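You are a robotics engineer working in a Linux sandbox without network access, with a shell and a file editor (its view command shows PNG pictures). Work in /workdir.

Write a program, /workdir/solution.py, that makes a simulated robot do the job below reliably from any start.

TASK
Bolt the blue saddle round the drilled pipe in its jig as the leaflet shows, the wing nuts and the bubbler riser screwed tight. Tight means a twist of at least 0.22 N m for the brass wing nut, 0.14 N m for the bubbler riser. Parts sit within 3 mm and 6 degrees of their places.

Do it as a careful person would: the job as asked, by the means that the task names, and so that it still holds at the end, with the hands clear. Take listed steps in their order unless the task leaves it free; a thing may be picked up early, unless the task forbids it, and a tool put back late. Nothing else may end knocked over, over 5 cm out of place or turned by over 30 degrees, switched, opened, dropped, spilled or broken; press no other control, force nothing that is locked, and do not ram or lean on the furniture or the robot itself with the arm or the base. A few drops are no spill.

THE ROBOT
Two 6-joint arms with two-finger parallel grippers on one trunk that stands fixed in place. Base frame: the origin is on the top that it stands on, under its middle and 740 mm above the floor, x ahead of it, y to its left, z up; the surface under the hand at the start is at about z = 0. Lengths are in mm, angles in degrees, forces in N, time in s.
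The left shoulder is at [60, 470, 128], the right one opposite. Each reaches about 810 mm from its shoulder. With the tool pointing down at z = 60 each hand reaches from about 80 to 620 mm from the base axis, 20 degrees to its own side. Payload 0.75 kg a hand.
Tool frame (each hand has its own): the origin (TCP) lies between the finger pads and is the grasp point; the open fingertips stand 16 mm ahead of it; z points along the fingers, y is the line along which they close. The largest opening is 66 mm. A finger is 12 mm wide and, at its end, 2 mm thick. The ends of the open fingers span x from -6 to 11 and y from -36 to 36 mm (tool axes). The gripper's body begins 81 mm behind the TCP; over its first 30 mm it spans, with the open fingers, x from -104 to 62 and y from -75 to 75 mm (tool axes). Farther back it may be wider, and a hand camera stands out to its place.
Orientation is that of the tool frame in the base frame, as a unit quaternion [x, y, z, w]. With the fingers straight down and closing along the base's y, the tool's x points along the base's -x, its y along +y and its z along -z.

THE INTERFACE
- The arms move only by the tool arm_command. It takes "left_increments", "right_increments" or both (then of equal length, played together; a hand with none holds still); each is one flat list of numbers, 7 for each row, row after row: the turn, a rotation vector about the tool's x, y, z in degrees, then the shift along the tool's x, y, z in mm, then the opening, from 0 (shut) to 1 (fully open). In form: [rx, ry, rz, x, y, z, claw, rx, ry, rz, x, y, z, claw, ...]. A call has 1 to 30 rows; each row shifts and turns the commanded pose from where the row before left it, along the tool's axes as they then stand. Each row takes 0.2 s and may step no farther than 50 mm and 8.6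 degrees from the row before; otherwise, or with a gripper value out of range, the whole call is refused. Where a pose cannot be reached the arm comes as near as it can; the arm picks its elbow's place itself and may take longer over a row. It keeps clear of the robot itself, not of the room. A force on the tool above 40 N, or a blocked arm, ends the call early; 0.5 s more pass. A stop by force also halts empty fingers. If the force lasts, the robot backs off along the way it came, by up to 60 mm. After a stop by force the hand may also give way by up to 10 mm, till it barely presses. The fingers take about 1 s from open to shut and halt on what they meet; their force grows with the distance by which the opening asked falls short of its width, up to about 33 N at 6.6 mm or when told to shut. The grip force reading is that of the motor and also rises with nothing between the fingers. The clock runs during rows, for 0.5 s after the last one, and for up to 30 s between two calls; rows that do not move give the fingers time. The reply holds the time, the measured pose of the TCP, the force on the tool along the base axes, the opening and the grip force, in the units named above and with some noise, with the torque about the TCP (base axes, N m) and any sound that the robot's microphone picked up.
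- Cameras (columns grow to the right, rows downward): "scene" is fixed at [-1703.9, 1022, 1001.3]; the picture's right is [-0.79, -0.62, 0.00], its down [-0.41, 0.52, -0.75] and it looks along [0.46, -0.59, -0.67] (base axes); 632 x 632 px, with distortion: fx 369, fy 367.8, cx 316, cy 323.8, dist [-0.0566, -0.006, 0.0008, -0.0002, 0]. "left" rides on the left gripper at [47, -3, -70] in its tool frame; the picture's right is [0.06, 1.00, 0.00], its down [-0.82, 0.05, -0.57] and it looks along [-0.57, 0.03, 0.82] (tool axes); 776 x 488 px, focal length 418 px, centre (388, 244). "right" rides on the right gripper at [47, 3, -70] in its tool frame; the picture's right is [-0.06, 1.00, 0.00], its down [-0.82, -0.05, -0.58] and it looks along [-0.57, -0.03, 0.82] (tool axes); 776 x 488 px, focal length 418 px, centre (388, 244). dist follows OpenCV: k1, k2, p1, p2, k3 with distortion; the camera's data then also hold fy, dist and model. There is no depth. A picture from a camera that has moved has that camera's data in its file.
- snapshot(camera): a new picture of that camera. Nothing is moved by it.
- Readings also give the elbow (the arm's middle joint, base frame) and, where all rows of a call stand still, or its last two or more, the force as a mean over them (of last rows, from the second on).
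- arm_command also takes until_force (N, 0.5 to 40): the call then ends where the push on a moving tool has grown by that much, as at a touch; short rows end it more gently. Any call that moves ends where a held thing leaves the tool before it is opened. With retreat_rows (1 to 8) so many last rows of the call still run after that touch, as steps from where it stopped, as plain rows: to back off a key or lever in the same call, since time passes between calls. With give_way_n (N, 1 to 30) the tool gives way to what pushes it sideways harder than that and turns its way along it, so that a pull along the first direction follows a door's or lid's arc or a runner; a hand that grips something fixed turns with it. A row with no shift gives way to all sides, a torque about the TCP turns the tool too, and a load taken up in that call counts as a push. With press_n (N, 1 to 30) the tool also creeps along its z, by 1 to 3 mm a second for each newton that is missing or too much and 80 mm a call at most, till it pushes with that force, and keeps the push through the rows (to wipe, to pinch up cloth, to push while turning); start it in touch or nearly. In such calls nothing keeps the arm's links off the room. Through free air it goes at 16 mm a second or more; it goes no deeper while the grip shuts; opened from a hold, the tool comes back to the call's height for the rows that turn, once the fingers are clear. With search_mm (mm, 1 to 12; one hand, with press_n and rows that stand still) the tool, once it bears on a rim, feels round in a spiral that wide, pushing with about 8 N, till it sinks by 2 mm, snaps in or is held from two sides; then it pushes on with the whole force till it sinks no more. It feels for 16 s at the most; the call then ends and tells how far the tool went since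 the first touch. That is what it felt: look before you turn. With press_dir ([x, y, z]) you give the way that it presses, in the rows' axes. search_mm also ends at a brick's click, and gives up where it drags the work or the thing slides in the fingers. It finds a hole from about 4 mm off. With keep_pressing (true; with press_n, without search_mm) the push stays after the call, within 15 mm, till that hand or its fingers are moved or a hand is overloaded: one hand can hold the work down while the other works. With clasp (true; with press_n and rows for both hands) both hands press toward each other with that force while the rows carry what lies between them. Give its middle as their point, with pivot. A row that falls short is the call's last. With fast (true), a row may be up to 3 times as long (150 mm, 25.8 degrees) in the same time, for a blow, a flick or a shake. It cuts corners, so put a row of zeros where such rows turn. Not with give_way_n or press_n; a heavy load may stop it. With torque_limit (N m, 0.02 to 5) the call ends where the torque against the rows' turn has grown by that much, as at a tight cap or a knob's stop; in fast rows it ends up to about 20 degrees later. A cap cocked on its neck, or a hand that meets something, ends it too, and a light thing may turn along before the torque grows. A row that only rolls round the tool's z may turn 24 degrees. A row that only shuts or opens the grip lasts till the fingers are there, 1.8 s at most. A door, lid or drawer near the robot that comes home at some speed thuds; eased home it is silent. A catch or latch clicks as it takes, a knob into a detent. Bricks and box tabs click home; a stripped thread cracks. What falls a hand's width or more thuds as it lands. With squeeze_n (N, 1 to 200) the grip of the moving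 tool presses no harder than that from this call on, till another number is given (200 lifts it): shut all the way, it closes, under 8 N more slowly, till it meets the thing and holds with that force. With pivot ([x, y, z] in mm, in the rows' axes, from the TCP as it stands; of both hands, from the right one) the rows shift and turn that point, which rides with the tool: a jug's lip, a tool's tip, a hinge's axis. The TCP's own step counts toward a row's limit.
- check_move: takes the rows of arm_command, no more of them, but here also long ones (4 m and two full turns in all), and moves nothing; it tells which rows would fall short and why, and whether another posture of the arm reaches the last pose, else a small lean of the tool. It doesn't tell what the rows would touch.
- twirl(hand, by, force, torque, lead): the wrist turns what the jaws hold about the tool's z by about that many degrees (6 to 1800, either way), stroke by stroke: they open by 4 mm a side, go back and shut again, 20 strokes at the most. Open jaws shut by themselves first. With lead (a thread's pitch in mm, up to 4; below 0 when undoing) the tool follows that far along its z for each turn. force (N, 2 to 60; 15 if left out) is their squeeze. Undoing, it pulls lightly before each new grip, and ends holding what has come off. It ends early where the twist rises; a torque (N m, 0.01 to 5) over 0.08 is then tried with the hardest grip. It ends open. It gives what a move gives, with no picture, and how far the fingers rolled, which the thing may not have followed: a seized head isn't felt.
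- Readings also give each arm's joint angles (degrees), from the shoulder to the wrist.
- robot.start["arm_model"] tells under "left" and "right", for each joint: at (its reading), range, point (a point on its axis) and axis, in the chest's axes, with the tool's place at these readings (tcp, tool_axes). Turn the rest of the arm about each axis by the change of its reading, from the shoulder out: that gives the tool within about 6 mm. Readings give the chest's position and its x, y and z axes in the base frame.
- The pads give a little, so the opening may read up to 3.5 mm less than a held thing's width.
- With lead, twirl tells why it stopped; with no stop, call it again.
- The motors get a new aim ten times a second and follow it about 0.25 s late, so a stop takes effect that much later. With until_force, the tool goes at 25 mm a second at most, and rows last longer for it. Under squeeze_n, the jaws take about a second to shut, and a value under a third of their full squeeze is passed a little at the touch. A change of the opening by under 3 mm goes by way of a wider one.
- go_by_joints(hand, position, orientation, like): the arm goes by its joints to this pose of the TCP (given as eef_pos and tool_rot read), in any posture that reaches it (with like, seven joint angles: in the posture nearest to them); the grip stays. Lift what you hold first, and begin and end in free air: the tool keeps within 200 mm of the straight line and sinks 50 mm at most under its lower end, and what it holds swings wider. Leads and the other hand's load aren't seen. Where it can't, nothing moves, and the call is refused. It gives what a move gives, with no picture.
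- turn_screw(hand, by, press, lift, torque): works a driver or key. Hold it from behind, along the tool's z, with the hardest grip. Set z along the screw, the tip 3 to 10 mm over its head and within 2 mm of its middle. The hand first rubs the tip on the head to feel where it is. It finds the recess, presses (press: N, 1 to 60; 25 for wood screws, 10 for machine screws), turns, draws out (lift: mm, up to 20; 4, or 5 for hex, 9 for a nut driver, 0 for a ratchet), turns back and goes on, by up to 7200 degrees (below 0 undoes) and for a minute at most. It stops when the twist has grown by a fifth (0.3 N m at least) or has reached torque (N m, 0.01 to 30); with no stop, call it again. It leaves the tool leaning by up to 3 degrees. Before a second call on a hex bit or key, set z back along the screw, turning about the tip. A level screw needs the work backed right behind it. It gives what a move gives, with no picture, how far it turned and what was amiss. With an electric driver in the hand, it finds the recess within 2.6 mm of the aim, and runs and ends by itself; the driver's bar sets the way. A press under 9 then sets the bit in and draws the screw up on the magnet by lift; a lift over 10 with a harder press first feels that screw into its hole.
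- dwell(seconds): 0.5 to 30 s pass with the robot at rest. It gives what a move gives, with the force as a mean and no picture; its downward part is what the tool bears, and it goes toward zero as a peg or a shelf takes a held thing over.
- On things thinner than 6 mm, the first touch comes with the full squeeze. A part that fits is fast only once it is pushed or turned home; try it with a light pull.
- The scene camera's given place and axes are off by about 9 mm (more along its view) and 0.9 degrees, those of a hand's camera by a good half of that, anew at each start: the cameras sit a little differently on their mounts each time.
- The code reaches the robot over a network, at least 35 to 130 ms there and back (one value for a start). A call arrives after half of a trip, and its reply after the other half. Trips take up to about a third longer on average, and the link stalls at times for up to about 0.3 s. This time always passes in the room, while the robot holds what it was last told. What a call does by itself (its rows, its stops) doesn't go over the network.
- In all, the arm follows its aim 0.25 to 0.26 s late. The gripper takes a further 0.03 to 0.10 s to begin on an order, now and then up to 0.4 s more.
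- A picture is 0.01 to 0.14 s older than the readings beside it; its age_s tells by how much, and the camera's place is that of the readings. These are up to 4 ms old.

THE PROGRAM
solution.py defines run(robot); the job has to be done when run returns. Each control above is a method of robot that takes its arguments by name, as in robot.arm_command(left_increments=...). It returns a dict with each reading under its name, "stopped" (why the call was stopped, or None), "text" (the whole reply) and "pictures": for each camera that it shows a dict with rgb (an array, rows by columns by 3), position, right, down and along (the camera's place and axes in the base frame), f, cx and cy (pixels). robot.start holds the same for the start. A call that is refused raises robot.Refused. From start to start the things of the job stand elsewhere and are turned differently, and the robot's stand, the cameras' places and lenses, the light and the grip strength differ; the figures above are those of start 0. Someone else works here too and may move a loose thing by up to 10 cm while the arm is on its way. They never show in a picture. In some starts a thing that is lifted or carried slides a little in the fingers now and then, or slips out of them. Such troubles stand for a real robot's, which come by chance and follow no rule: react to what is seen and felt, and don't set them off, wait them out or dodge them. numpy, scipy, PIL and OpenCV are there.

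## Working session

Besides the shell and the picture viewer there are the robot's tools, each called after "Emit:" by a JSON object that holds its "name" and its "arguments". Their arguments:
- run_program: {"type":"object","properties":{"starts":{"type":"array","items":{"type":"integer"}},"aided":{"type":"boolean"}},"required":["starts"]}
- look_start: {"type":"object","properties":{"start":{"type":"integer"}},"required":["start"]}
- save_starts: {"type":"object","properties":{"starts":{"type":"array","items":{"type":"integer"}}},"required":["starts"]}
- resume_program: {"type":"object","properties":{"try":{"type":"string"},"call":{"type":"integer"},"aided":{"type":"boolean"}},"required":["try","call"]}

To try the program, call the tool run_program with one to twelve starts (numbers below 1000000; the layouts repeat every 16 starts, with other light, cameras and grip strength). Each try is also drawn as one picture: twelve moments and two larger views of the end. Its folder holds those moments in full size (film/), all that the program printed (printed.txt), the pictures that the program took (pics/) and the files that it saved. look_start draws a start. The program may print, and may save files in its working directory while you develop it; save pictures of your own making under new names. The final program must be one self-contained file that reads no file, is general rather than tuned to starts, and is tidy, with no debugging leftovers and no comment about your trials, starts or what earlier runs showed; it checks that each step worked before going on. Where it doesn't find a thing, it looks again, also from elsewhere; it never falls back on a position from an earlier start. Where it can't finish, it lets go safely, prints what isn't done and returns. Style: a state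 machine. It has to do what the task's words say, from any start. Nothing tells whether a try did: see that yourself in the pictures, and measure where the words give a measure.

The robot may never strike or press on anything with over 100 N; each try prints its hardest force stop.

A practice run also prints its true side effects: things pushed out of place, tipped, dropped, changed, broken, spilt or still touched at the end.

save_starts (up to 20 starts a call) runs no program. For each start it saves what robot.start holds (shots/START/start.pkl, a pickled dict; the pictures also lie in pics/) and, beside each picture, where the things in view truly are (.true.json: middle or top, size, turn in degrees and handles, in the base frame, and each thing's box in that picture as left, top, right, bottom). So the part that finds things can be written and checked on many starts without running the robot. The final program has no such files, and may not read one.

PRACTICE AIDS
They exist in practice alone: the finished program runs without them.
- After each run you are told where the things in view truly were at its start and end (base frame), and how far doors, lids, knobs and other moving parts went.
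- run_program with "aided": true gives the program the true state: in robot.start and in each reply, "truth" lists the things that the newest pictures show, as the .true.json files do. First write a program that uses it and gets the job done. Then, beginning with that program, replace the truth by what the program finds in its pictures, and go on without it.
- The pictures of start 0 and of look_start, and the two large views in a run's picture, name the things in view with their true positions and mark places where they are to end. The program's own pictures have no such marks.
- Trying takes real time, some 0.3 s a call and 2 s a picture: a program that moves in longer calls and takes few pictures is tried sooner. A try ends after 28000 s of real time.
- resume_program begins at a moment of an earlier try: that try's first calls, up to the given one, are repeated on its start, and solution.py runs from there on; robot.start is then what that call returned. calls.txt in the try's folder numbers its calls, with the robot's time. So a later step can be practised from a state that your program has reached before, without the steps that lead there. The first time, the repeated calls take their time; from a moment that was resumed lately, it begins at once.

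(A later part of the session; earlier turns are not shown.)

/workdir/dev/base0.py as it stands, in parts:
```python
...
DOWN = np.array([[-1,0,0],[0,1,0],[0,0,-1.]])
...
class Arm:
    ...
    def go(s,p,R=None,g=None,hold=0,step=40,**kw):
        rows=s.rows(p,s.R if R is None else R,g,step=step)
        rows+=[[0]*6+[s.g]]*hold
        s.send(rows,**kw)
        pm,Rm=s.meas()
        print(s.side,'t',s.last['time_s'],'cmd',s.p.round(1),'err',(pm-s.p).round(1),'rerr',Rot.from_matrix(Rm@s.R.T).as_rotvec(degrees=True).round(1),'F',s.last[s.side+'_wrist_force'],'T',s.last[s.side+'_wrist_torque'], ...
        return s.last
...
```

```bash
cd /workdir; ls -R runs/003_start1; head -c 5000 runs/003_start1/printed.txt; cat runs/003_start1/calls.txt
```

```text
runs/003_start1:
calls.txt
film
film.png
pics
printed.txt
solution.py

runs/003_start1/film:
00_0s.png
01_0s.png
02_6s.png
03_6s.png
04_6s.png
05_12s.png
06_12s.png
07_18s.png
08_18s.png
09_18s.png
10_20s.png
11_20s.png

runs/003_start1/pics:
000_left.json
000_left.png
000_right.json
000_right.png
000_scene.json
000_scene.png
003_right.json
003_right.png
006_right.json
006_right.png
008_right.json
008_right.png
010_right.json
010_right.png
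013_right.json
013_right.png
015_right.json
015_right.png
017_right.json
017_right.png
020_right.json
020_right.png
022_left.json
022_left.png
/workdir/runs/003_start1 ['Refused', 'start']
left t 2.0 cmd [300. 250. 300.] err [ 1.1 -2.8 -0.3] rerr [-0.5  0.2  0.1] F [3.1, -2.2, 2.0] T [0.03, -0.02, 0.04] op 66.0 0.0 J [42.4, -4.5, 0.0, 81.5, 0.6, 102.9, 42.7] 
time_s: 2.0
left_eef_pos: [301.1, 247.2, 299.7]
left_tool_rot: [-0.001, 1.0, -0.004, -0.002]
left_wrist_force: [3.1, -2.2, 2.0]
left_wrist_torque: [0.03, -0.02, 0.04]
left_opening: 66.0
left_finger_force: 0.0
left_joint angles: [42.4, -4.5, 0.0, 81.5, 0.6, 102.9, 42.7]
left_elbow: [85.0, 447.9, 432.7]
right_eef_pos: [300.1, -291.5, 309.1]
right_tool_rot: [-0.001, 1.0, -0.005, -0.008]
right_wrist_force: [-0.7, 0.4, 0.8]
right_wrist_torque: [-0.07, 0.03, -0.02]
right_opening: 66.0
right_finger_force: 0.0
right_joint angles: [36.6, -8.9, 0.0, 84.4, 0.1, 105.6, 36.5]
right_elbow: [73.0, -461.8, 434.3]
left joints allow a turn about the tool's z of: [210.0, -130.0]
chest position: [-0.1, 0.1, 127.7]
chest axes: [[1.0, 0.0, 0.0], [0.0, 1.0, 0.0], [0.0, 0.0, 1.0]] dict_keys(['stopped', 'text', 'time_s', 'left_eef_pos', 'left_tool_rot', 'left_wrist_force', 'left_wrist_torque', 'left_opening', 'left_finger_force', 'left_joint angles', 'left_elbow', 'right_eef_pos', 'right_tool_rot', 'right_wrist_force', 'right_wrist_torque', 'right_opening', 'right_finger_force', 'right_joint angles', 'right_elbow', "left joints allow a turn about the tool's z of", 'chest position', 'chest axes', 'truth', 'pictures']) dict_keys([])
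right t 4.0 cmd [ 330. -227.  300.] err [ 0.4  1.6 -1.7] rerr [-0.6  0.2 -0.3] F [2.4, 2.6, 2.2] T [-0.05, 0.11, 0.01] op 66.0 0.1 J [57.6, -12.4, 0.0, 97.0, -30.0, 77.6, 59.6] 
taken dict_keys(['stopped', 'text', 'taken', 'truth', 'pictures'])
right t 6.0 cmd [ 420. -330.  270.] err [-1.8  3.9 -5.4] rerr [-0.3  0.5 -0.1] F [3.3, 1.9, 1.3] T [-0.05, 0.1, -0.03] op 66.0 0.1 J [33.5, -18.2, 0.0, 112.9, -30.5, 50.4, 45.7] 
right t 8.1 cmd [ 420. -130.  270.] err [ 1.2 -2.9 -2.3] rerr [-0.9  0.3  0. ] F [-2.8, -5.2, -1.8] T [0.05, 0.03, 0.06] op 66.0 0.1 J [56.9, 8.8, 0.0, 82.2, -40.2, 67.2, 65.4] 
right t 10.3 cmd [ 400. -330.  170.] err [ 1.4  1.9 -0.3] rerr [ 0.   0.3 -0.4] F [3.9, 2.8, 0.4] T [0.01, 0.04, -0.11] op 66.0 0.0 J [35.4, -16.5, 0.0, 130.2, -44.4, 36.1, 65.5] 
right t 12.4 cmd [ 400. -130.  170.] err [ 0.4 -1.8  0.2] rerr [-1. -0. -0.] F [-2.3, -4.3, -0.9] T [0.0, -0.03, 0.08] op 66.0 0.1 J [59.7, 10.3, 0.0, 99.4, -48.3, 55.7, 82.4] 
right t 14.7 cmd [ 300. -227.  300.] err [ 2.5  0.7 -4.1] rerr [-1.3  0.7  0.1] F [-0.8, 0.2, -2.3] T [-0.05, -0.07, -0.05] op 66.0 0.1 J [45.4, -0.6, 0.0, 77.8, -0.4, 104.3, 45.2] 
right t 16.3 cmd [ 250. -227.  300.] err [0.2 0.6 3.5] rerr [ 0.2 -0.8  0.3] F [-0.9, 0.5, 1.7] T [0.05, -0.06, -0.02] op 66.0 0.1 J [43.5, 0.1, 0.0, 77.5, 14.7, 115.8, 48.0] 
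right t 18.2 cmd [ 230. -227.  150.] err [ 3.3  2.4 -1.1] rerr [-0.2 -0.  -0.2] F [3.5, 2.5, 0.5] T [-0.01, 0.06, 0.05] op 66.0 0.1 J [49.8, -4.7, 0.0, 111.4, 7.7, 80.0, 48.1] 
left t 20.4 cmd [200. 120. 250.] err [-0.2  2.7 -1.2] rerr [-0.2 -0.2 -0.2] F [-1.6, 3.7, -2.3] T [-0.05, -0.04, -0.05] op 66.0 0.1 J [63.4, 5.6, 0.0, 79.6, 9.0, 98.9, 64.1] 
[{'name': 'lower saddle half', 'centre': [136.0, -19.0, 10.0], 'size': [48.0, 106.0, 20.0], 'yaw': -175.0, 'tilt': 0, 'foot_top_z': [0.0, 20.0]}, {'name': 'drilled pipe', 'centre': [414.0, -262.0, 25.0], 'size': [200.0, 33.0, 33.0], 'yaw': -110.0, 'tilt': 4, 'foot_top_z': [7.0, 42.0]}, {'name': 'saddle outlet', 'centre': [393.0, -480.0, 22.0], 'size': [48.0, 106.0, 44.0], 'yaw': -105.0, 'tilt': 0, 'foot_top_z': [0.0, 44.0]}, {'name': 'saddle bolt', 'centre': [347.0, 98.0, 15.0], 'size': [13.0, 15.0, 31.0], 'yaw': 2.0, 'tilt': 0, 'foot_top_z': [0.0, 31.0]}, {'name': 'saddle bolt', 'centre': [341.0, 61.0, 15.0], 'size': [13.0, 15.0, 31.0], 'yaw': -69.0, 'tilt': 0, 'foot_top_z': [0.0, 31.0]}, {'name': 'brass wing nut', 'centre': [309.0, -370.0, 12.0], 'size': [35.0, 14.0, 23.0], 'yaw': 51.0, 'tilt': 0, 'foot_top_z': [0.0, 23.0]}, {'name': 'bubbler riser', 'centre': [178.0, -307.0, 44.0], 'size': [27.0, 27.0, 88.0], 'yaw': 5.0, 'tilt': 0, 'foot_top_z': [0.0, 88.0]}, {'name': 'washer board', 'centre': [203.0, 118.0, 8.0], 'size': [52.0, 170.0, 16.0], 'yaw': -95.0, 'tilt': 0, 'foot_top_z': [0.0, 16.0]}, {'name': 'new diaphragm', 'centre': [270.0, 245.0, 16.0], 'size': [41.0, 41.0, 32.0], 'yaw': -90.0, 'tilt': 0, 'foot_top_z': [0.0, 32.0]}, {'name': 'tray', 'centre': [380.0, 225.0, 12.0], 'size': [110.0, 90.0, 24.0], 'yaw': -90.0, 'tilt': 0, 'foot_top_z': [0.0, 24.0]}, {'name': 'pipe rest', 'centre': [413.0, -261.0, 11.0], 'size': [150.0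, 56.0, 21.0], 'yaw': -110.0, 'tilt': 0, 'foot_top_z': [0.0, 21.0]}, {'name': 'saddle leaflet', 'centre': [610.0, -227.0, 133.0], 'size': [420.0, 193.0, 265.0], 'yaw': -93.0, 'tilt': 0, 'foot_top_z': [0.0, 265.0]}, {'name': 'test gauge', 'centre': [245.0, -600.0, 44.0], 'size': [51.0, 22.0, 73.0], 'yaw': -90.0, 'tilt': 0, 'foot_top_z': [8.0, 81.0]}, {'name': 'torn diaphragm', 'centre': [440.0, 330.0, 16.0], 'size': [41.0, 41.0, 1 2.0 s arm_command
2 4.0 s arm_command
3 4.1 s snapshot
4 6.0 s arm_command
5 6.1 s snapshot
6 8.1 s arm_command
7 8.2 s snapshot
8 10.3 s arm_command
9 10.4 s snapshot
10 12.4 s arm_command
11 12.5 s snapshot
12 14.7 s arm_command
13 14.8 s snapshot
14 16.3 s arm_command
15 16.4 s snapshot
16 18.2 s arm_command
17 18.4 s snapshot
18 20.4 s arm_command
19 20.4 s snapshot
```

View /workdir/runs/003_start1/film.png

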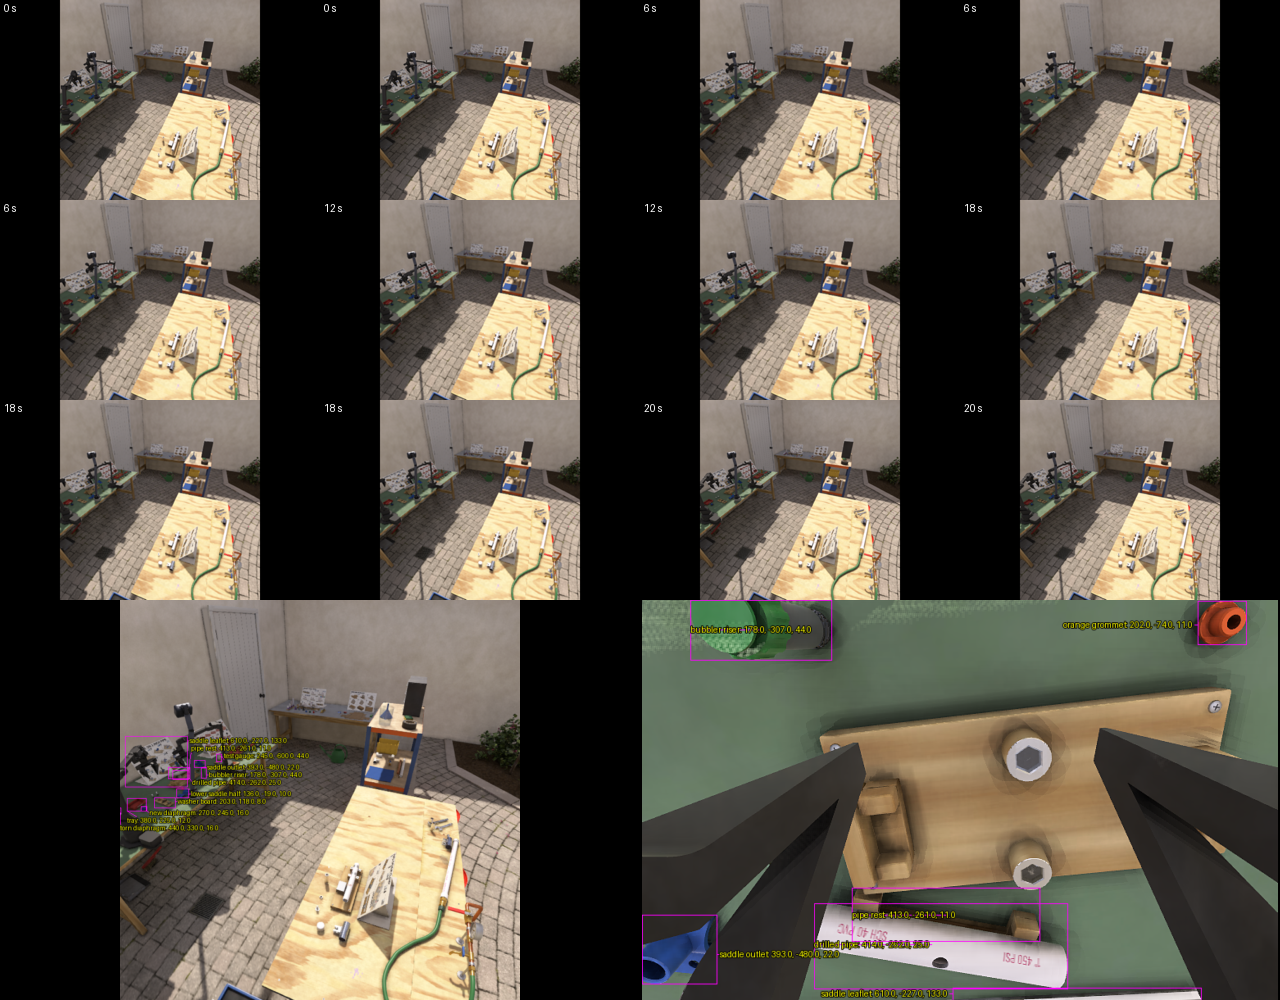

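```bash
cd /workdir; mkdir -p v; python3 -c "
import cv2,numpy as np
ims=[cv2.rotate(cv2.imread(f'runs/003_start1/pics/{n:03d}_right.png'),cv2.ROTATE_180) for n in (3,6,8,10,13)]
cv2.imwrite('v/a.png',np.vstack([np.hstack(ims[1:3]),np.hstack(ims[3:5])]))
cv2.imwrite('v/b.png',cv2.resize(ims[0],None,fx=2,fy=2,interpolation=cv2.INTER_CUBIC))
"
```

```text
(no output)
```

View /workdir/v/a.png

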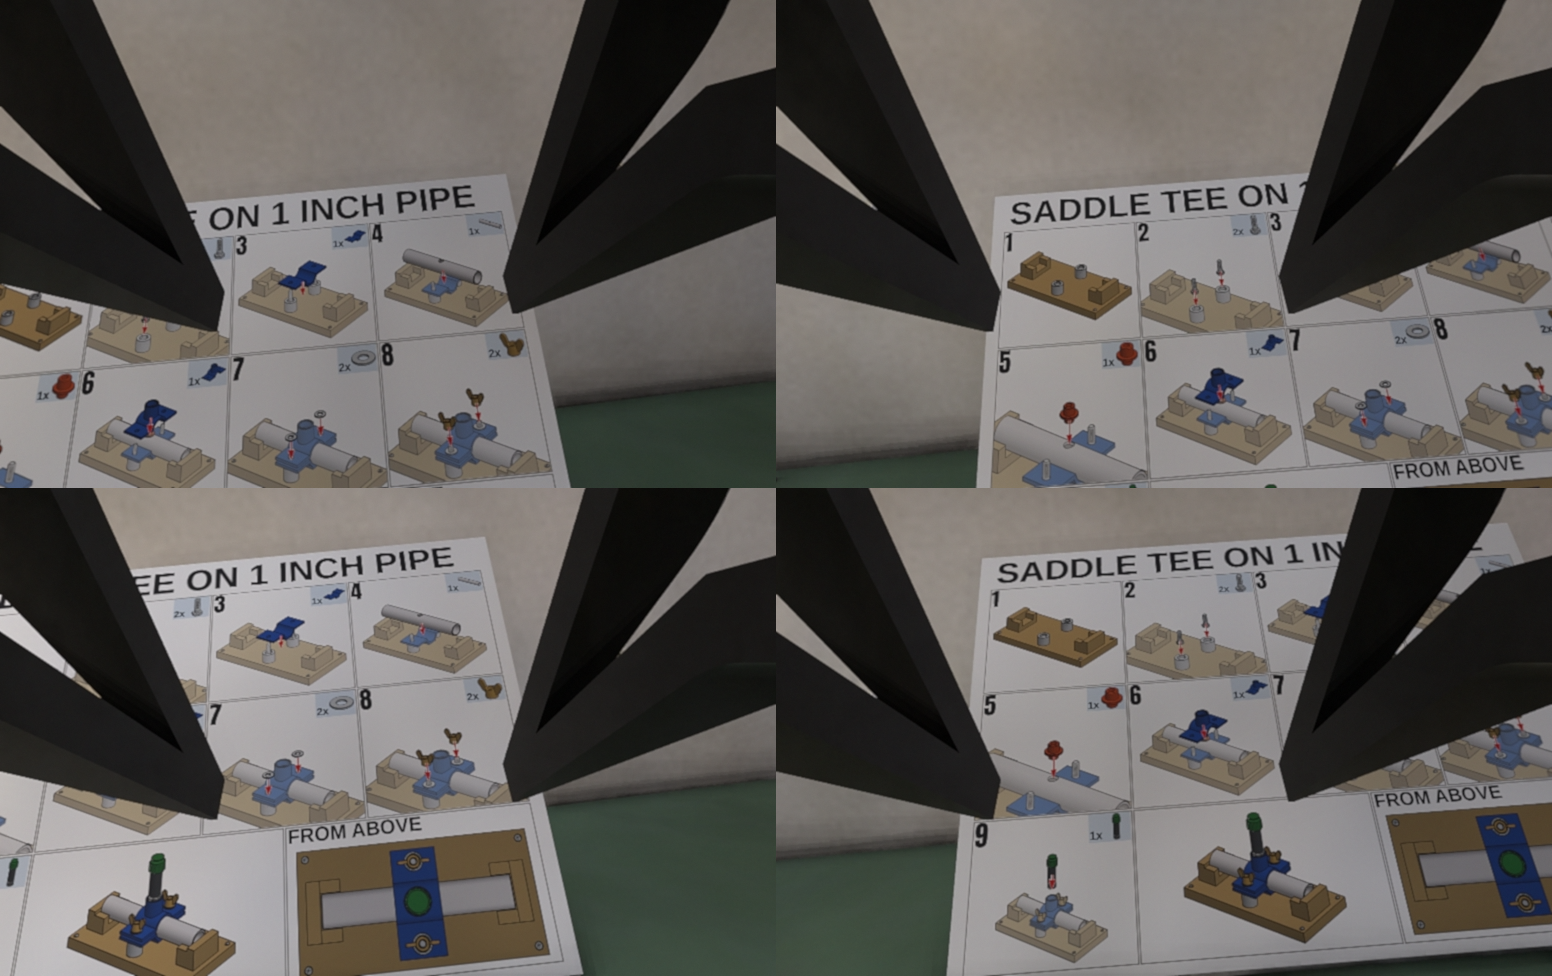

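```bash
cd /workdir; python3 -c "
import cv2,numpy as np
ims=[cv2.imread(f'runs/003_start1/pics/{n}.png') for n in ('015_right','017_right','020_right','022_left')]
cv2.imwrite('v/a.png',np.vstack([np.hstack(ims[0:2]),np.hstack(ims[2:4])]))
"; cat runs/003_start1/pics/020_right.json; cat runs/003_start1/pics/017_right.json
```

```text
{"position": [199.4, -222.7, 225.2], "right": [0.0612, 0.998, -0.0143], "down": [0.9052, -0.0494, 0.4223], "along": [0.4208, -0.0387, -0.9064], "f": 417.6, "cx": 388.0, "cy": 244.0, "age_s": 0.026}{"position": [228.9, -225.2, 384.4], "right": [0.0514, 0.9986, -0.0165], "down": [0.9612, -0.0451, 0.2722], "along": [0.2711, -0.0299, -0.9621], "f": 417.6, "cx": 388.0, "cy": 244.0, "age_s": 0.052}
```

View /workdir/v/a.png

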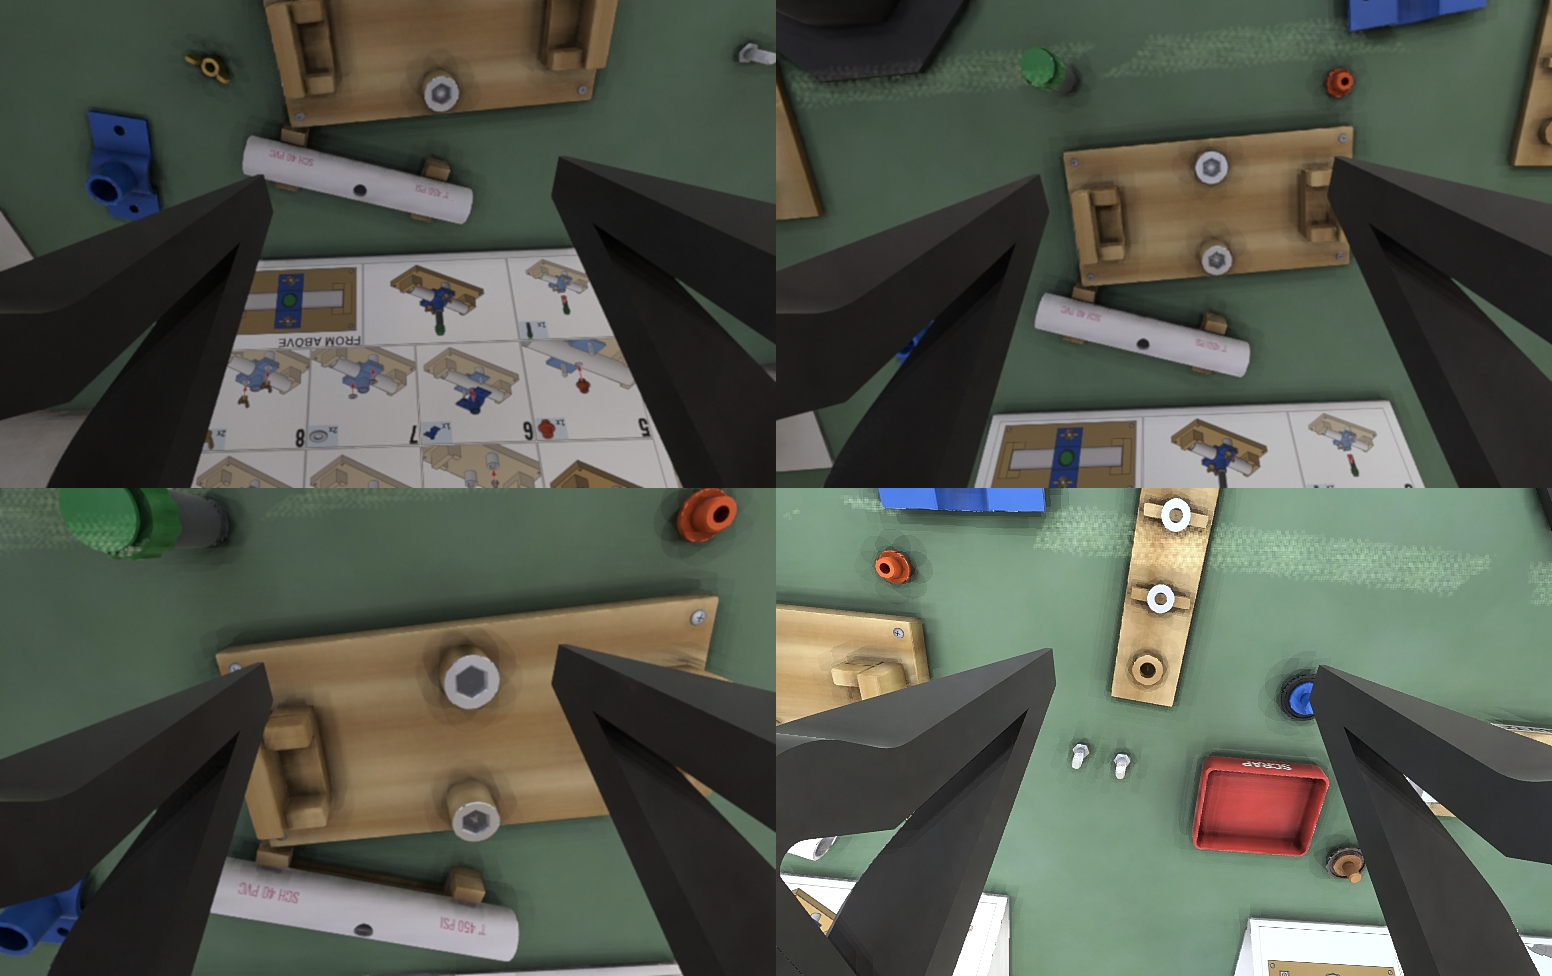

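```bash
cd /workdir; python3 -c "
import cv2,numpy as np
ims=[cv2.resize(cv2.imread(f'shots/{s}/pics/000_right.png'),None,fx=.5,fy=.5,interpolation=cv2.INTER_AREA) for s in range(16)]
cv2.imwrite('v/a.png',np.vstack([np.hstack(ims[i*4:i*4+4]) for i in range(4)]))
"; for s in 0 1 2 3 4 5; do cat shots/$s/pics/000_right.json; echo; done; pip list 2>/dev/null | head -40; which gcc g++ cc
```

```text
{"position": [262.8, -460.4, 373.3], "right": [0.0582, 0.9983, -0.0038], "down": [0.8273, -0.0461, 0.5599], "along": [0.5587, -0.0358, -0.8286], "f": 417.6, "cx": 388.0, "cy": 244.0, "age_s": 0.037}
{"position": [254.3, -289.3, 378.8], "right": [0.0584, 0.9982, -0.0121], "down": [0.826, -0.0415, 0.5621], "along": [0.5606, -0.0428, -0.8269], "f": 417.6, "cx": 388.0, "cy": 244.0, "age_s": 0.026}
{"position": [277.5, -424.0, 410.0], "right": [0.0596, 0.9983, -0.0018], "down": [0.8247, -0.0482, 0.5635], "along": [0.5625, -0.0351, -0.8261], "f": 417.6, "cx": 388.0, "cy": 244.0, "age_s": 0.04}
{"position": [267.9, -418.6, 410.9], "right": [0.061, 0.9981, -0.0053], "down": [0.8261, -0.0476, 0.5615], "along": [0.5602, -0.0386, -0.8275], "f": 417.6, "cx": 388.0, "cy": 244.0, "age_s": 0.048}
{"position": [284.2, -491.6, 403.4], "right": [0.0591, 0.9982, 0.0022], "down": [0.8258, -0.0501, 0.5616], "along": [0.5608, -0.0315, -0.8274], "f": 417.6, "cx": 388.0, "cy": 244.0, "age_s": 0.099}
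{"position": [261.3, -278.9, 395.8], "right": [0.0548, 0.9985, -0.0127], "down": [0.8252, -0.0381, 0.5636], "along": [0.5623, -0.0413, -0.826], "f": 417.6, "cx": 388.0, "cy": 244.0, "age_s": 0.04}which: no gcc in (/usr/local/sbin:/usr/local/bin:/usr/sbin:/usr/bin:/sbin:/bin)
which: no g++ in (/usr/local/sbin:/usr/local/bin:/usr/sbin:/usr/bin:/sbin:/bin)
which: no cc in (/usr/local/sbin:/usr/local/bin:/usr/sbin:/usr/bin:/sbin:/bin)
```

View /workdir/v/a.png

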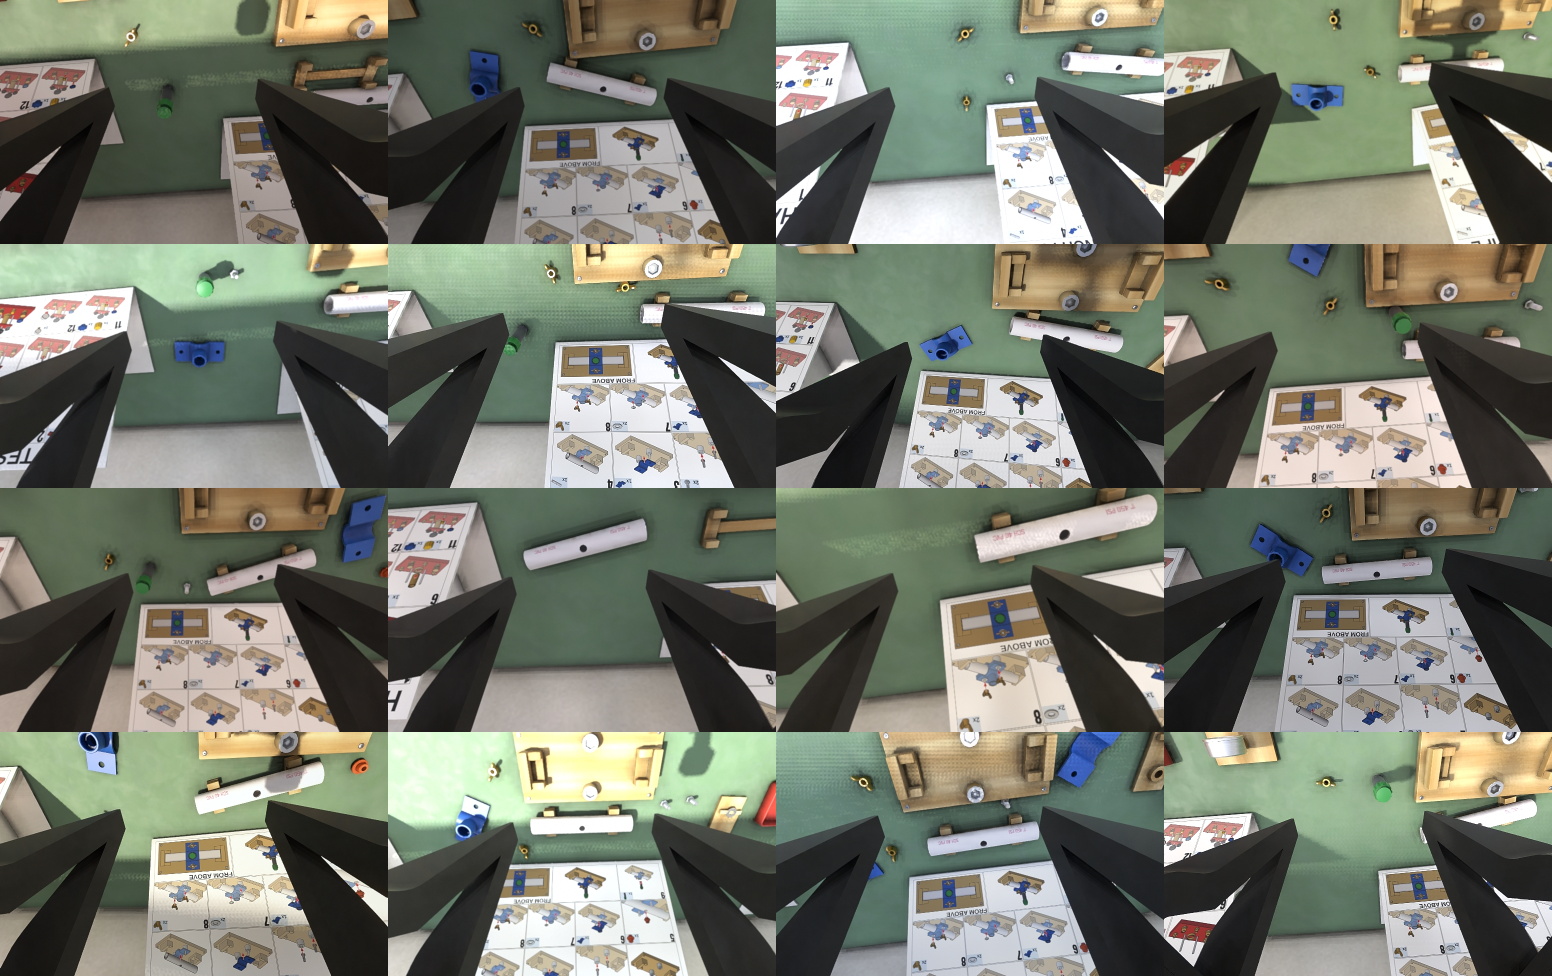

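```bash
cd /workdir; cat > dev/kin0.py <<'EOF'
import numpy as np
from scipy.spatial.transform import Rotation as Rot
def Rz(a): return Rot.from_euler('z',a,degrees=True).as_matrix()
def Ry(a): return Rot.from_euler('y',a,degrees=True).as_matrix()
def Rx(a): return Rot.from_euler('x',a,degrees=True).as_matrix()
def fk(q,side='right'):
    s=1 if side=='right' else -1
    p=np.array([60,-470*s,128.]);R=Rz(s*q[0])@Ry(q[1]);p=p+R@[60,0,300]
    R=R@Ry(q[2]);p=p+R@[0,0,300];R=R@Rz(s*q[3])@Ry(q[4]);p=p+R@[0,0,200];R=R@Rz(s*q[5])
    return p,R
def ik(p,R,side='right'):
    s=1 if side=='right' else -1
    w=p-200*R[:,2]-[60,-470*s,128.]
    q0=np.degrees(np.arctan2(w[1],w[0]));r=np.hypot(w[0],w[1]);d=np.hypot(r,w[2]);a=np.hypot(60,300);b=300
    if d>a+b: return None
    el=np.degrees(np.arctan2(r,w[2]))
    q1=el-np.degrees(np.arccos((a*a+d*d-b*b)/(2*a*d)))-np.degrees(np.arctan2(60,300))
    q2=el+np.degrees(np.arccos((b*b+d*d-a*a)/(2*b*d)))-q1
    M=(Rz(q0)@Ry(q1+q2)).T@R
    e=Rot.from_matrix(M).as_euler('ZYZ',degrees=True)
    return np.array([s*q0,q1,q2,s*e[0],e[1],s*e[2]])
EOF
python3 -c "
import sys;sys.path.insert(0,'dev')
from kin0 import *
import pickle
for s in range(0,16,3):
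    d=pickle.load(open(f'shots/{s}/start.pkl','rb'))
    for side in ('left','right'):
        q=np.delete(d['arm_model'][side]['at'],2);p,R=fk(q,side)
        Rm=Rot.from_quat(d[side+'_tool_rot']).as_matrix()
        c=d['pictures'][side];Rc=np.array([c['right'],c['down'],c['along']]).T
        print(side,(p-d[side+'_eef_pos']).round(1),Rot.from_matrix(R@Rm.T).as_rotvec(degrees=True).round(2),(ik(p,R,side)-q).round(2),(R.T@(c['position']-p)).round(1),Rot.from_matrix(R.T@Rc).as_euler('ZYZ',degrees=True).round(2))
print((R.T@Rc).round(4))
"
cat dev/base0.py > solution.py; cat >> solution.py <<'EOF'
class Log:
    def __init__(s,r): s.r=r; s.start=r.start; s.log=[('start',{},s.strip(r.start))]
    def strip(s,d): return {k:({c:{a:b for a,b in p.items() if a!='rgb'} for c,p in v.items()} if k=='pictures' else v) for k,v in d.items()}
    def __getattr__(s,n):
        def f(**kw):
            d=getattr(s.r,n)(**kw); s.log.append((n,kw,s.strip(d))); return d
        return f
def run(robot):
    robot=Log(robot)
    try: body(robot)
    finally: pickle.dump(robot.log,open('log.pkl','wb'))
def body(robot):
    R=Arm(robot,'right'); L=Arm(robot,'left')
    def snap(A): A.r.snapshot(camera=A.side)
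    L.go([300,250,300],DOWN)
    R.go([300,-150,250],DOWN,hold=2)
    L.go([300,150,300],Rz(-90)@Ry(-55)@DOWN,hold=2); snap(L)
    R.go([300,-150,250],Rz(90)@DOWN,hold=2); snap(L)
    R.go([300,-150,250],Rz(90)@DOWN,g=0,hold=6); snap(L); snap(R)
    R.go([300,-150,250],Rz(-90)@DOWN,g=0.3,hold=4); snap(L); snap(R)
    R.go([300,-150,250],DOWN,g=1,hold=4)
    L.go([300,400,300],DOWN)
    rng=np.random.default_rng(0)
    J=np.array([295,-190,30.])
    for i in range(30):
        yaw=rng.uniform(-60,150); pitch=rng.uniform(-20,25); roll=rng.uniform(-15,15); d=rng.uniform(130,260)
        Rt=Rz(yaw)@Ry(pitch)@Rx(roll)@DOWN
        v=Rt@np.array([-np.sin(np.radians(17)),0,np.cos(np.radians(17))])
        cam=J+rng.uniform(-25,25,3)*[1,1,0]-v*(d+60)
        p=cam-Rt@[47,3,-70]
        p[2]=max(p[2],135)
        R.go(p,Rt,hold=2); snap(R)
EOF
```

```text
left [ 0.5 -0.2 -0.2] [-0.01  0.   -0.08] [-0.  0. -0. -0.  0. -0.] [ 47.4  -2.9 -70.9] [176.49  35.07 -89.97]
right [ 0.3 -0.1 -0.2] [ 0.07 -0.01  0.1 ] [-0. -0.  0. -0. -0. -0.] [ 46.4   2.4 -69.2] [-176.56   35.06  -90.01]
left [ 0.5 -0.3 -0.1] [ 0.03  0.11 -0.11] [ 0.  0. -0.  0.  0.  0.] [ 47.9  -2.8 -70.9] [176.51  35.13 -90.  ]
right [ 0.2  0.  -0.1] [0.08 0.06 0.07] [ 0.  0. -0. -0.  0. -0.] [ 47.7   2.2 -68.8] [-176.57   35.12  -89.96]
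left [ 0.6 -0.4 -0.3] [ 0.04  0.02 -0.03] [ 0.  0.  0.  0. -0.  0.] [ 47.8  -2.4 -71. ] [176.64  35.21 -90.07]
right [ 0.   0.1 -0.2] [-0.07  0.02  0.01] [ 0.  0.  0. -0.  0.  0.] [ 48.1   3.6 -69. ] [-176.45   35.22  -90.04]
left [ 0.7 -0.2 -0.2] [-0.02 -0.03 -0.13] [ 0.  0. -0. -0. -0.  0.] [ 47.8  -2.5 -71.1] [176.5   35.16 -89.99]
right [ 0.2 -0.2 -0.4] [0.01 0.04 0.06] [-0.  0. -0.  0.  0. -0.] [ 46.8   3.5 -69.4] [-176.59   35.15  -89.96]
left [ 0.3 -0.  -0.1] [ 0.04 -0.03 -0.01] [-0.  0. -0. -0.  0. -0.] [ 48.1  -2.8 -70.7] [176.51  35.16 -89.99]
right [ 0.1  0.1 -0.1] [-0.04  0.02  0.01] [-0.  0. -0.  0.  0. -0.] [ 48.1   1.8 -69.3] [-176.56   35.16  -89.98]
left [ 0.5 -0.1 -0.4] [-0.03 -0.05 -0.09] [ 0. -0.  0.  0.  0.  0.] [ 47.7  -2.4 -71. ] [176.55  35.21 -90.03]
right [0.2 0.  0. ] [0.08 0.02 0.06] [-0.  0.  0. -0.  0. -0.] [ 46.5   3.7 -68. ] [-176.55   35.2   -89.97]
[[-6.060e-02 -8.156e-01 -5.754e-01]
 [ 9.981e-01 -4.960e-02 -3.470e-02]
 [-2.000e-04 -5.766e-01  8.171e-01]]
```

Emit:
{"name": "run_program", "arguments": {"starts": [1], "aided": true}}

```text
start 1: the program ran to its end; ended at 120 s after 74 calls; force stops 0; side effects: none; picture: runs/004_start1/film.png
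truly, at the start (base frame, mm): lower saddle half middle [136.0, -19.0, 10.0], turned -175.0 degrees; drilled pipe middle [414.0, -262.0, 25.0], turned -110.0 degrees; saddle outlet middle [393.0, -480.0, 22.0], turned -105.0 degrees; saddle bolt middle [347.0, 98.0, 15.0], turned 2.0 degrees; saddle bolt middle [341.0, 61.0, 15.0], turned -69.0 degrees; brass wing nut middle [309.0, -370.0, 12.0], turned 51.0 degrees; bubbler riser middle [178.0, -307.0, 44.0], turned 5.0 degrees; washer board middle [203.0, 118.0, 8.0], turned -95.0 degrees; new diaphragm middle [270.0, 245.0, 16.0], turned -90.0 degrees; tray middle [380.0, 225.0, 12.0], turned -90.0 degrees; pipe rest middle [413.0, -261.0, 11.0], turned -110.0 degrees; saddle leaflet middle [610.0, -227.0, 133.0], turned -93.0 degrees; test gauge middle [245.0, -600.0, 44.0], turned -90.0 degrees; torn diaphragm middle [440.0, 330.0, 16.0], turned -90.0 degrees
truly, at the end (base frame, mm): lower saddle half middle [136.0, -19.0, 10.0], turned -175.0 degrees; drilled pipe middle [414.0, -262.0, 25.0], turned -110.0 degrees; saddle outlet middle [393.0, -480.0, 22.0], turned -105.0 degrees; saddle bolt middle [341.0, 61.0, 15.0], turned -69.0 degrees; bubbler riser middle [178.0, -307.0, 44.0], turned 5.0 degrees; pipe rest middle [413.0, -261.0, 11.0], turned -110.0 degrees; new diaphragm middle [270.0, 245.0, 16.0], turned -90.0 degrees; torn diaphragm middle [440.0, 330.0, 16.0], turned -90.0 degrees; tray middle [380.0, 225.0, 12.0], turned -90.0 degrees; valve leaflet middle [629.0, 460.0, 133.0], turned -90.0 degrees; saddle leaflet middle [610.0, -227.0, 133.0], turned -93.0 degrees; washer board middle [203.0, 118.0, 8.0], turned -95.0 degrees
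 rerr [-0.   0.3 -0.2] F [4.1, 2.6, 0.0] T [-0.05, -0.01, -0.01] op 65.8 0.1 J [19.3, -3.6, 0.0, 105.7, 20.9, 80.4, -76.8] 
right t 81.3 cmd [ 258.  -152.7  257.5] err [ 0.7 -2.7 -2.6] rerr [-0.3 -0.2 -0. ] F [-1.7, -4.5, -2.9] T [0.09, 0.02, 0.06] op 65.8 0.0 J [59.9, 5.0, 0.0, 78.8, -4.1, 99.6, 105.4] 
right t 86.8 cmd [ 304.7 -238.1  169.8] err [0.9 0.7 3.5] rerr [ 0.3 -0.7 -0. ] F [-0.2, 0.4, 1.9] T [0.02, -0.07, 0.0] op 65.8 0.1 J [38.1, -10.9, 0.0, 114.0, 10.1, 64.8, -90.9] 
right t 89.6 cmd [ 260.7 -218.7  236.9] err [-0.8 -3.4 -0.4] rerr [-0.4 -0.2  0.2] F [-1.3, -3.3, -1.4] T [0.06, 0.01, 0.04] op 65.8 0.0 J [52.6, -12.4, 0.0, 102.2, -2.4, 83.2, -5.0] 
right t 91.3 cmd [ 312.8 -183.5  157.9] err [-2.6 -2.1  0. ] rerr [-0.4 -0.1  0. ] F [-3.0, -3.4, -1.4] T [0.01, -0.09, -0.05] op 65.8 0.0 J [44.2, 10.7, 0.0, 90.5, 8.5, 87.7, -12.2] 
right t 94.0 cmd [ 313.3 -213.   140.5] err [-1.1  1.3 -3.7] rerr [-0.6  0.2 -0.3] F [3.3, 3.7, -0.3] T [-0.02, 0.05, -0.03] op 65.8 0.1 J [43.3, 8.8, 0.0, 97.1, 4.4, 83.5, -70.2] 
right t 98.0 cmd [ 323.6 -244.8  153.5] err [ 0.   0.2 -2.1] rerr [-0.2  0.2  0.5] F [4.2, 2.2, 0.0] T [-0.05, -0.03, 0.04] op 65.8 0.0 J [30.6, 0.7, 0.0, 105.8, 17.9, 76.8, 29.3] 
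right t 100.1 cmd [ 286.  -264.   232.2] err [ 0.5 -0.8 -5.4] rerr [-0.8  0.7 -0.6] F [-0.4, -0.2, -1.9] T [0.04, -0.05, -0.08] op 65.8 0.1 J [33.0, -9.4, 0.0, 102.0, 14.2, 89.7, 3.2] 
right t 103.8 cmd [ 292.1 -243.1  266.9] err [-0.7 -1.7 -4.3] rerr [-0.8  0.5 -0.6] F [2.0, -0.2, -1.2] T [0.0, 0.04, 0.0] op 65.8 0.0 J [46.7, -8.7, 0.0, 93.4, -4.0, 92.3, -78.4] 
right t 105.6 cmd [ 362.3 -156.4  253.8] err [-1.4 -2.7 -0.2] rerr [-0.3 -0.2  0.3] F [-6.0, -4.9, -4.9] T [0.05, -0.08, 0.06] op 65.8 0.0 J [47.3, 30.6, 0.0, 42.2, -3.7, 124.1, -63.9] 
right t 110.3 cmd [ 288.1 -189.2  161.9] err [ 1.3 -0.2 -1.1] rerr [-0.3  0.4  0.1] F [3.9, 3.1, 0.9] T [-0.06, 0.07, 0.06] op 65.8 0.0 J [44.4, -0.2, 0.0, 104.1, 12.1, 73.3, 72.2] 
right t 113.7 cmd [ 249.4 -223.3  197.8] err [-0.5  0.2 -0.7] rerr [-0.2  0.  -0.8] F [2.2, 2.3, 1.3] T [-0.01, 0.05, -0.02] op 65.8 0.2 J [50.9, -15.6, 0.0, 113.2, 2.7, 71.7, -10.5] 
right t 118.0 cmd [ 252.4 -244.3  210.5] err [-1.1  1.1 -0.1] rerr [-0.4 -0.1  0.6] F [2.2, 2.1, 1.8] T [-0.06, 0.01, 0.03] op 65.8 0.0 J [42.3, -22.9, 0.0, 118.6, 12.1, 67.8, 99.1] 
right t 120.2 cmd [ 249.  -197.8  264.3] err [-0.6 -2.9 -1.7] rerr [-0.3 -0.1 -0.8] F [-2.4, -2.3, -2.0] T [0.07, 0.01, -0.05] op 65.8 0.1 J [51.1, -6.2, 0.0, 90.7, 6.4, 94.7, 71.6]
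```

```bash
cd /workdir; ls runs/004_start1 runs/004_start1/pics/*.png | xargs -n1 basename | tr '\n' ' '; cat > dev/sheet.py <<'EOF'
import cv2,numpy as np,sys
def sheet(files,cols,scale=1.0,out='/workdir/v/a.png',crop=None,label=True):
    ims=[]
    for f in files:
        im=cv2.imread(f) if isinstance(f,str) else f
        if crop: im=im[crop[1]:crop[3],crop[0]:crop[2]]
        im=cv2.resize(im,None,fx=scale,fy=scale,interpolation=cv2.INTER_AREA if scale<1 else cv2.INTER_CUBIC)
        if label and isinstance(f,str): cv2.putText(im,f.split('/')[-1][:-4],(3,14),0,.45,(0,255,255),1)
        ims.append(im)
    h=max(i.shape[0] for i in ims);w=max(i.shape[1] for i in ims)
    ims=[cv2.copyMakeBorder(i,0,h-i.shape[0],0,w-i.shape[1],0) for i in ims]
    while len(ims)%cols: ims.append(np.zeros_like(ims[0]))
    cv2.imwrite(out,np.vstack([np.hstack(ims[i:i+cols]) for i in range(0,len(ims),cols)]))
if __name__=='__main__':
    sheet(sys.argv[3:],int(sys.argv[1]),float(sys.argv[2]))
EOF
python3 dev/sheet.py 2 0.85 $(ls runs/004_start1/pics/*.png | grep -v 000_ | head -6)
```

```text
000_left.png 000_right.png 000_scene.png 005_left.png 007_left.png 010_left.png 011_right.png 014_left.png 015_right.png 020_right.png 022_right.png 025_right.png 028_right.png 030_right.png 033_right.png 035_right.png 038_right.png 040_right.png 043_right.png 045_right.png 047_right.png 050_right.png 053_right.png 055_right.png 058_right.png 060_right.png 063_right.png 066_right.png 068_right.png 070_right.png 073_right.png 075_right.png 078_right.png 080_right.png 083_right.png 085_right.png 088_right.png 090_right.png 093_right.png 004_start1: calls.txt film film.png log.pkl pics printed.txt solution.py 
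```

View /workdir/v/a.png

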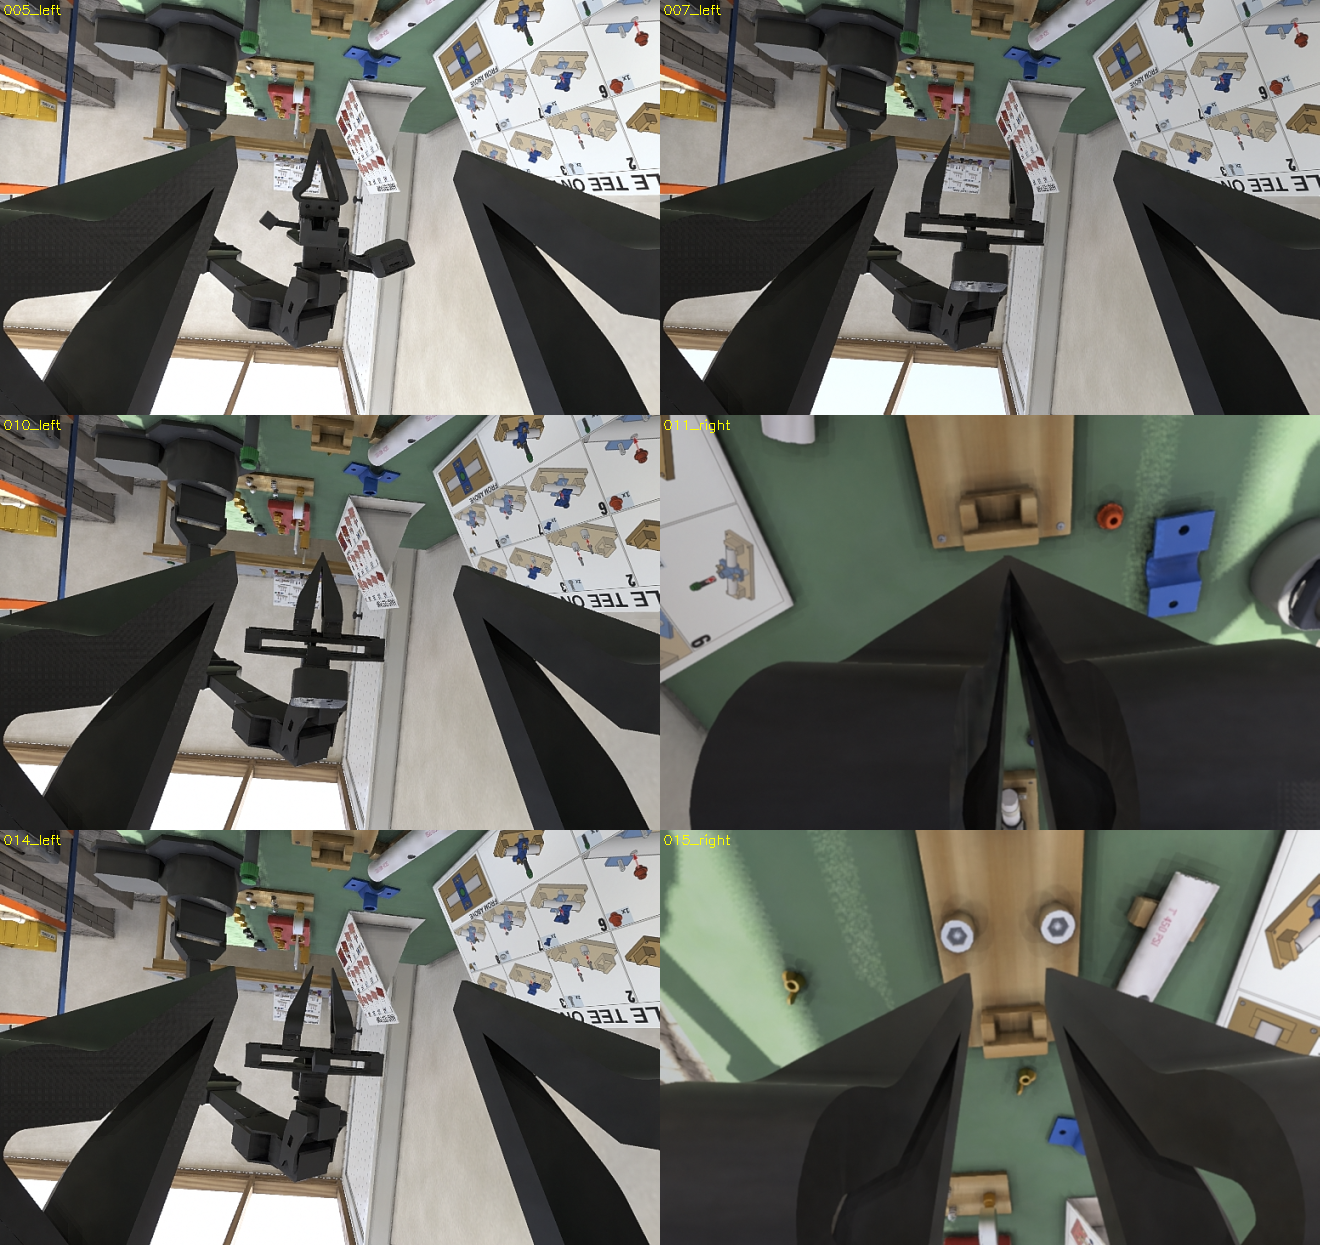

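```bash
cd /workdir; python3 dev/sheet.py 5 0.4 $(ls runs/004_start1/pics/*right.png | tail -30)
```

```text
(no output)
```

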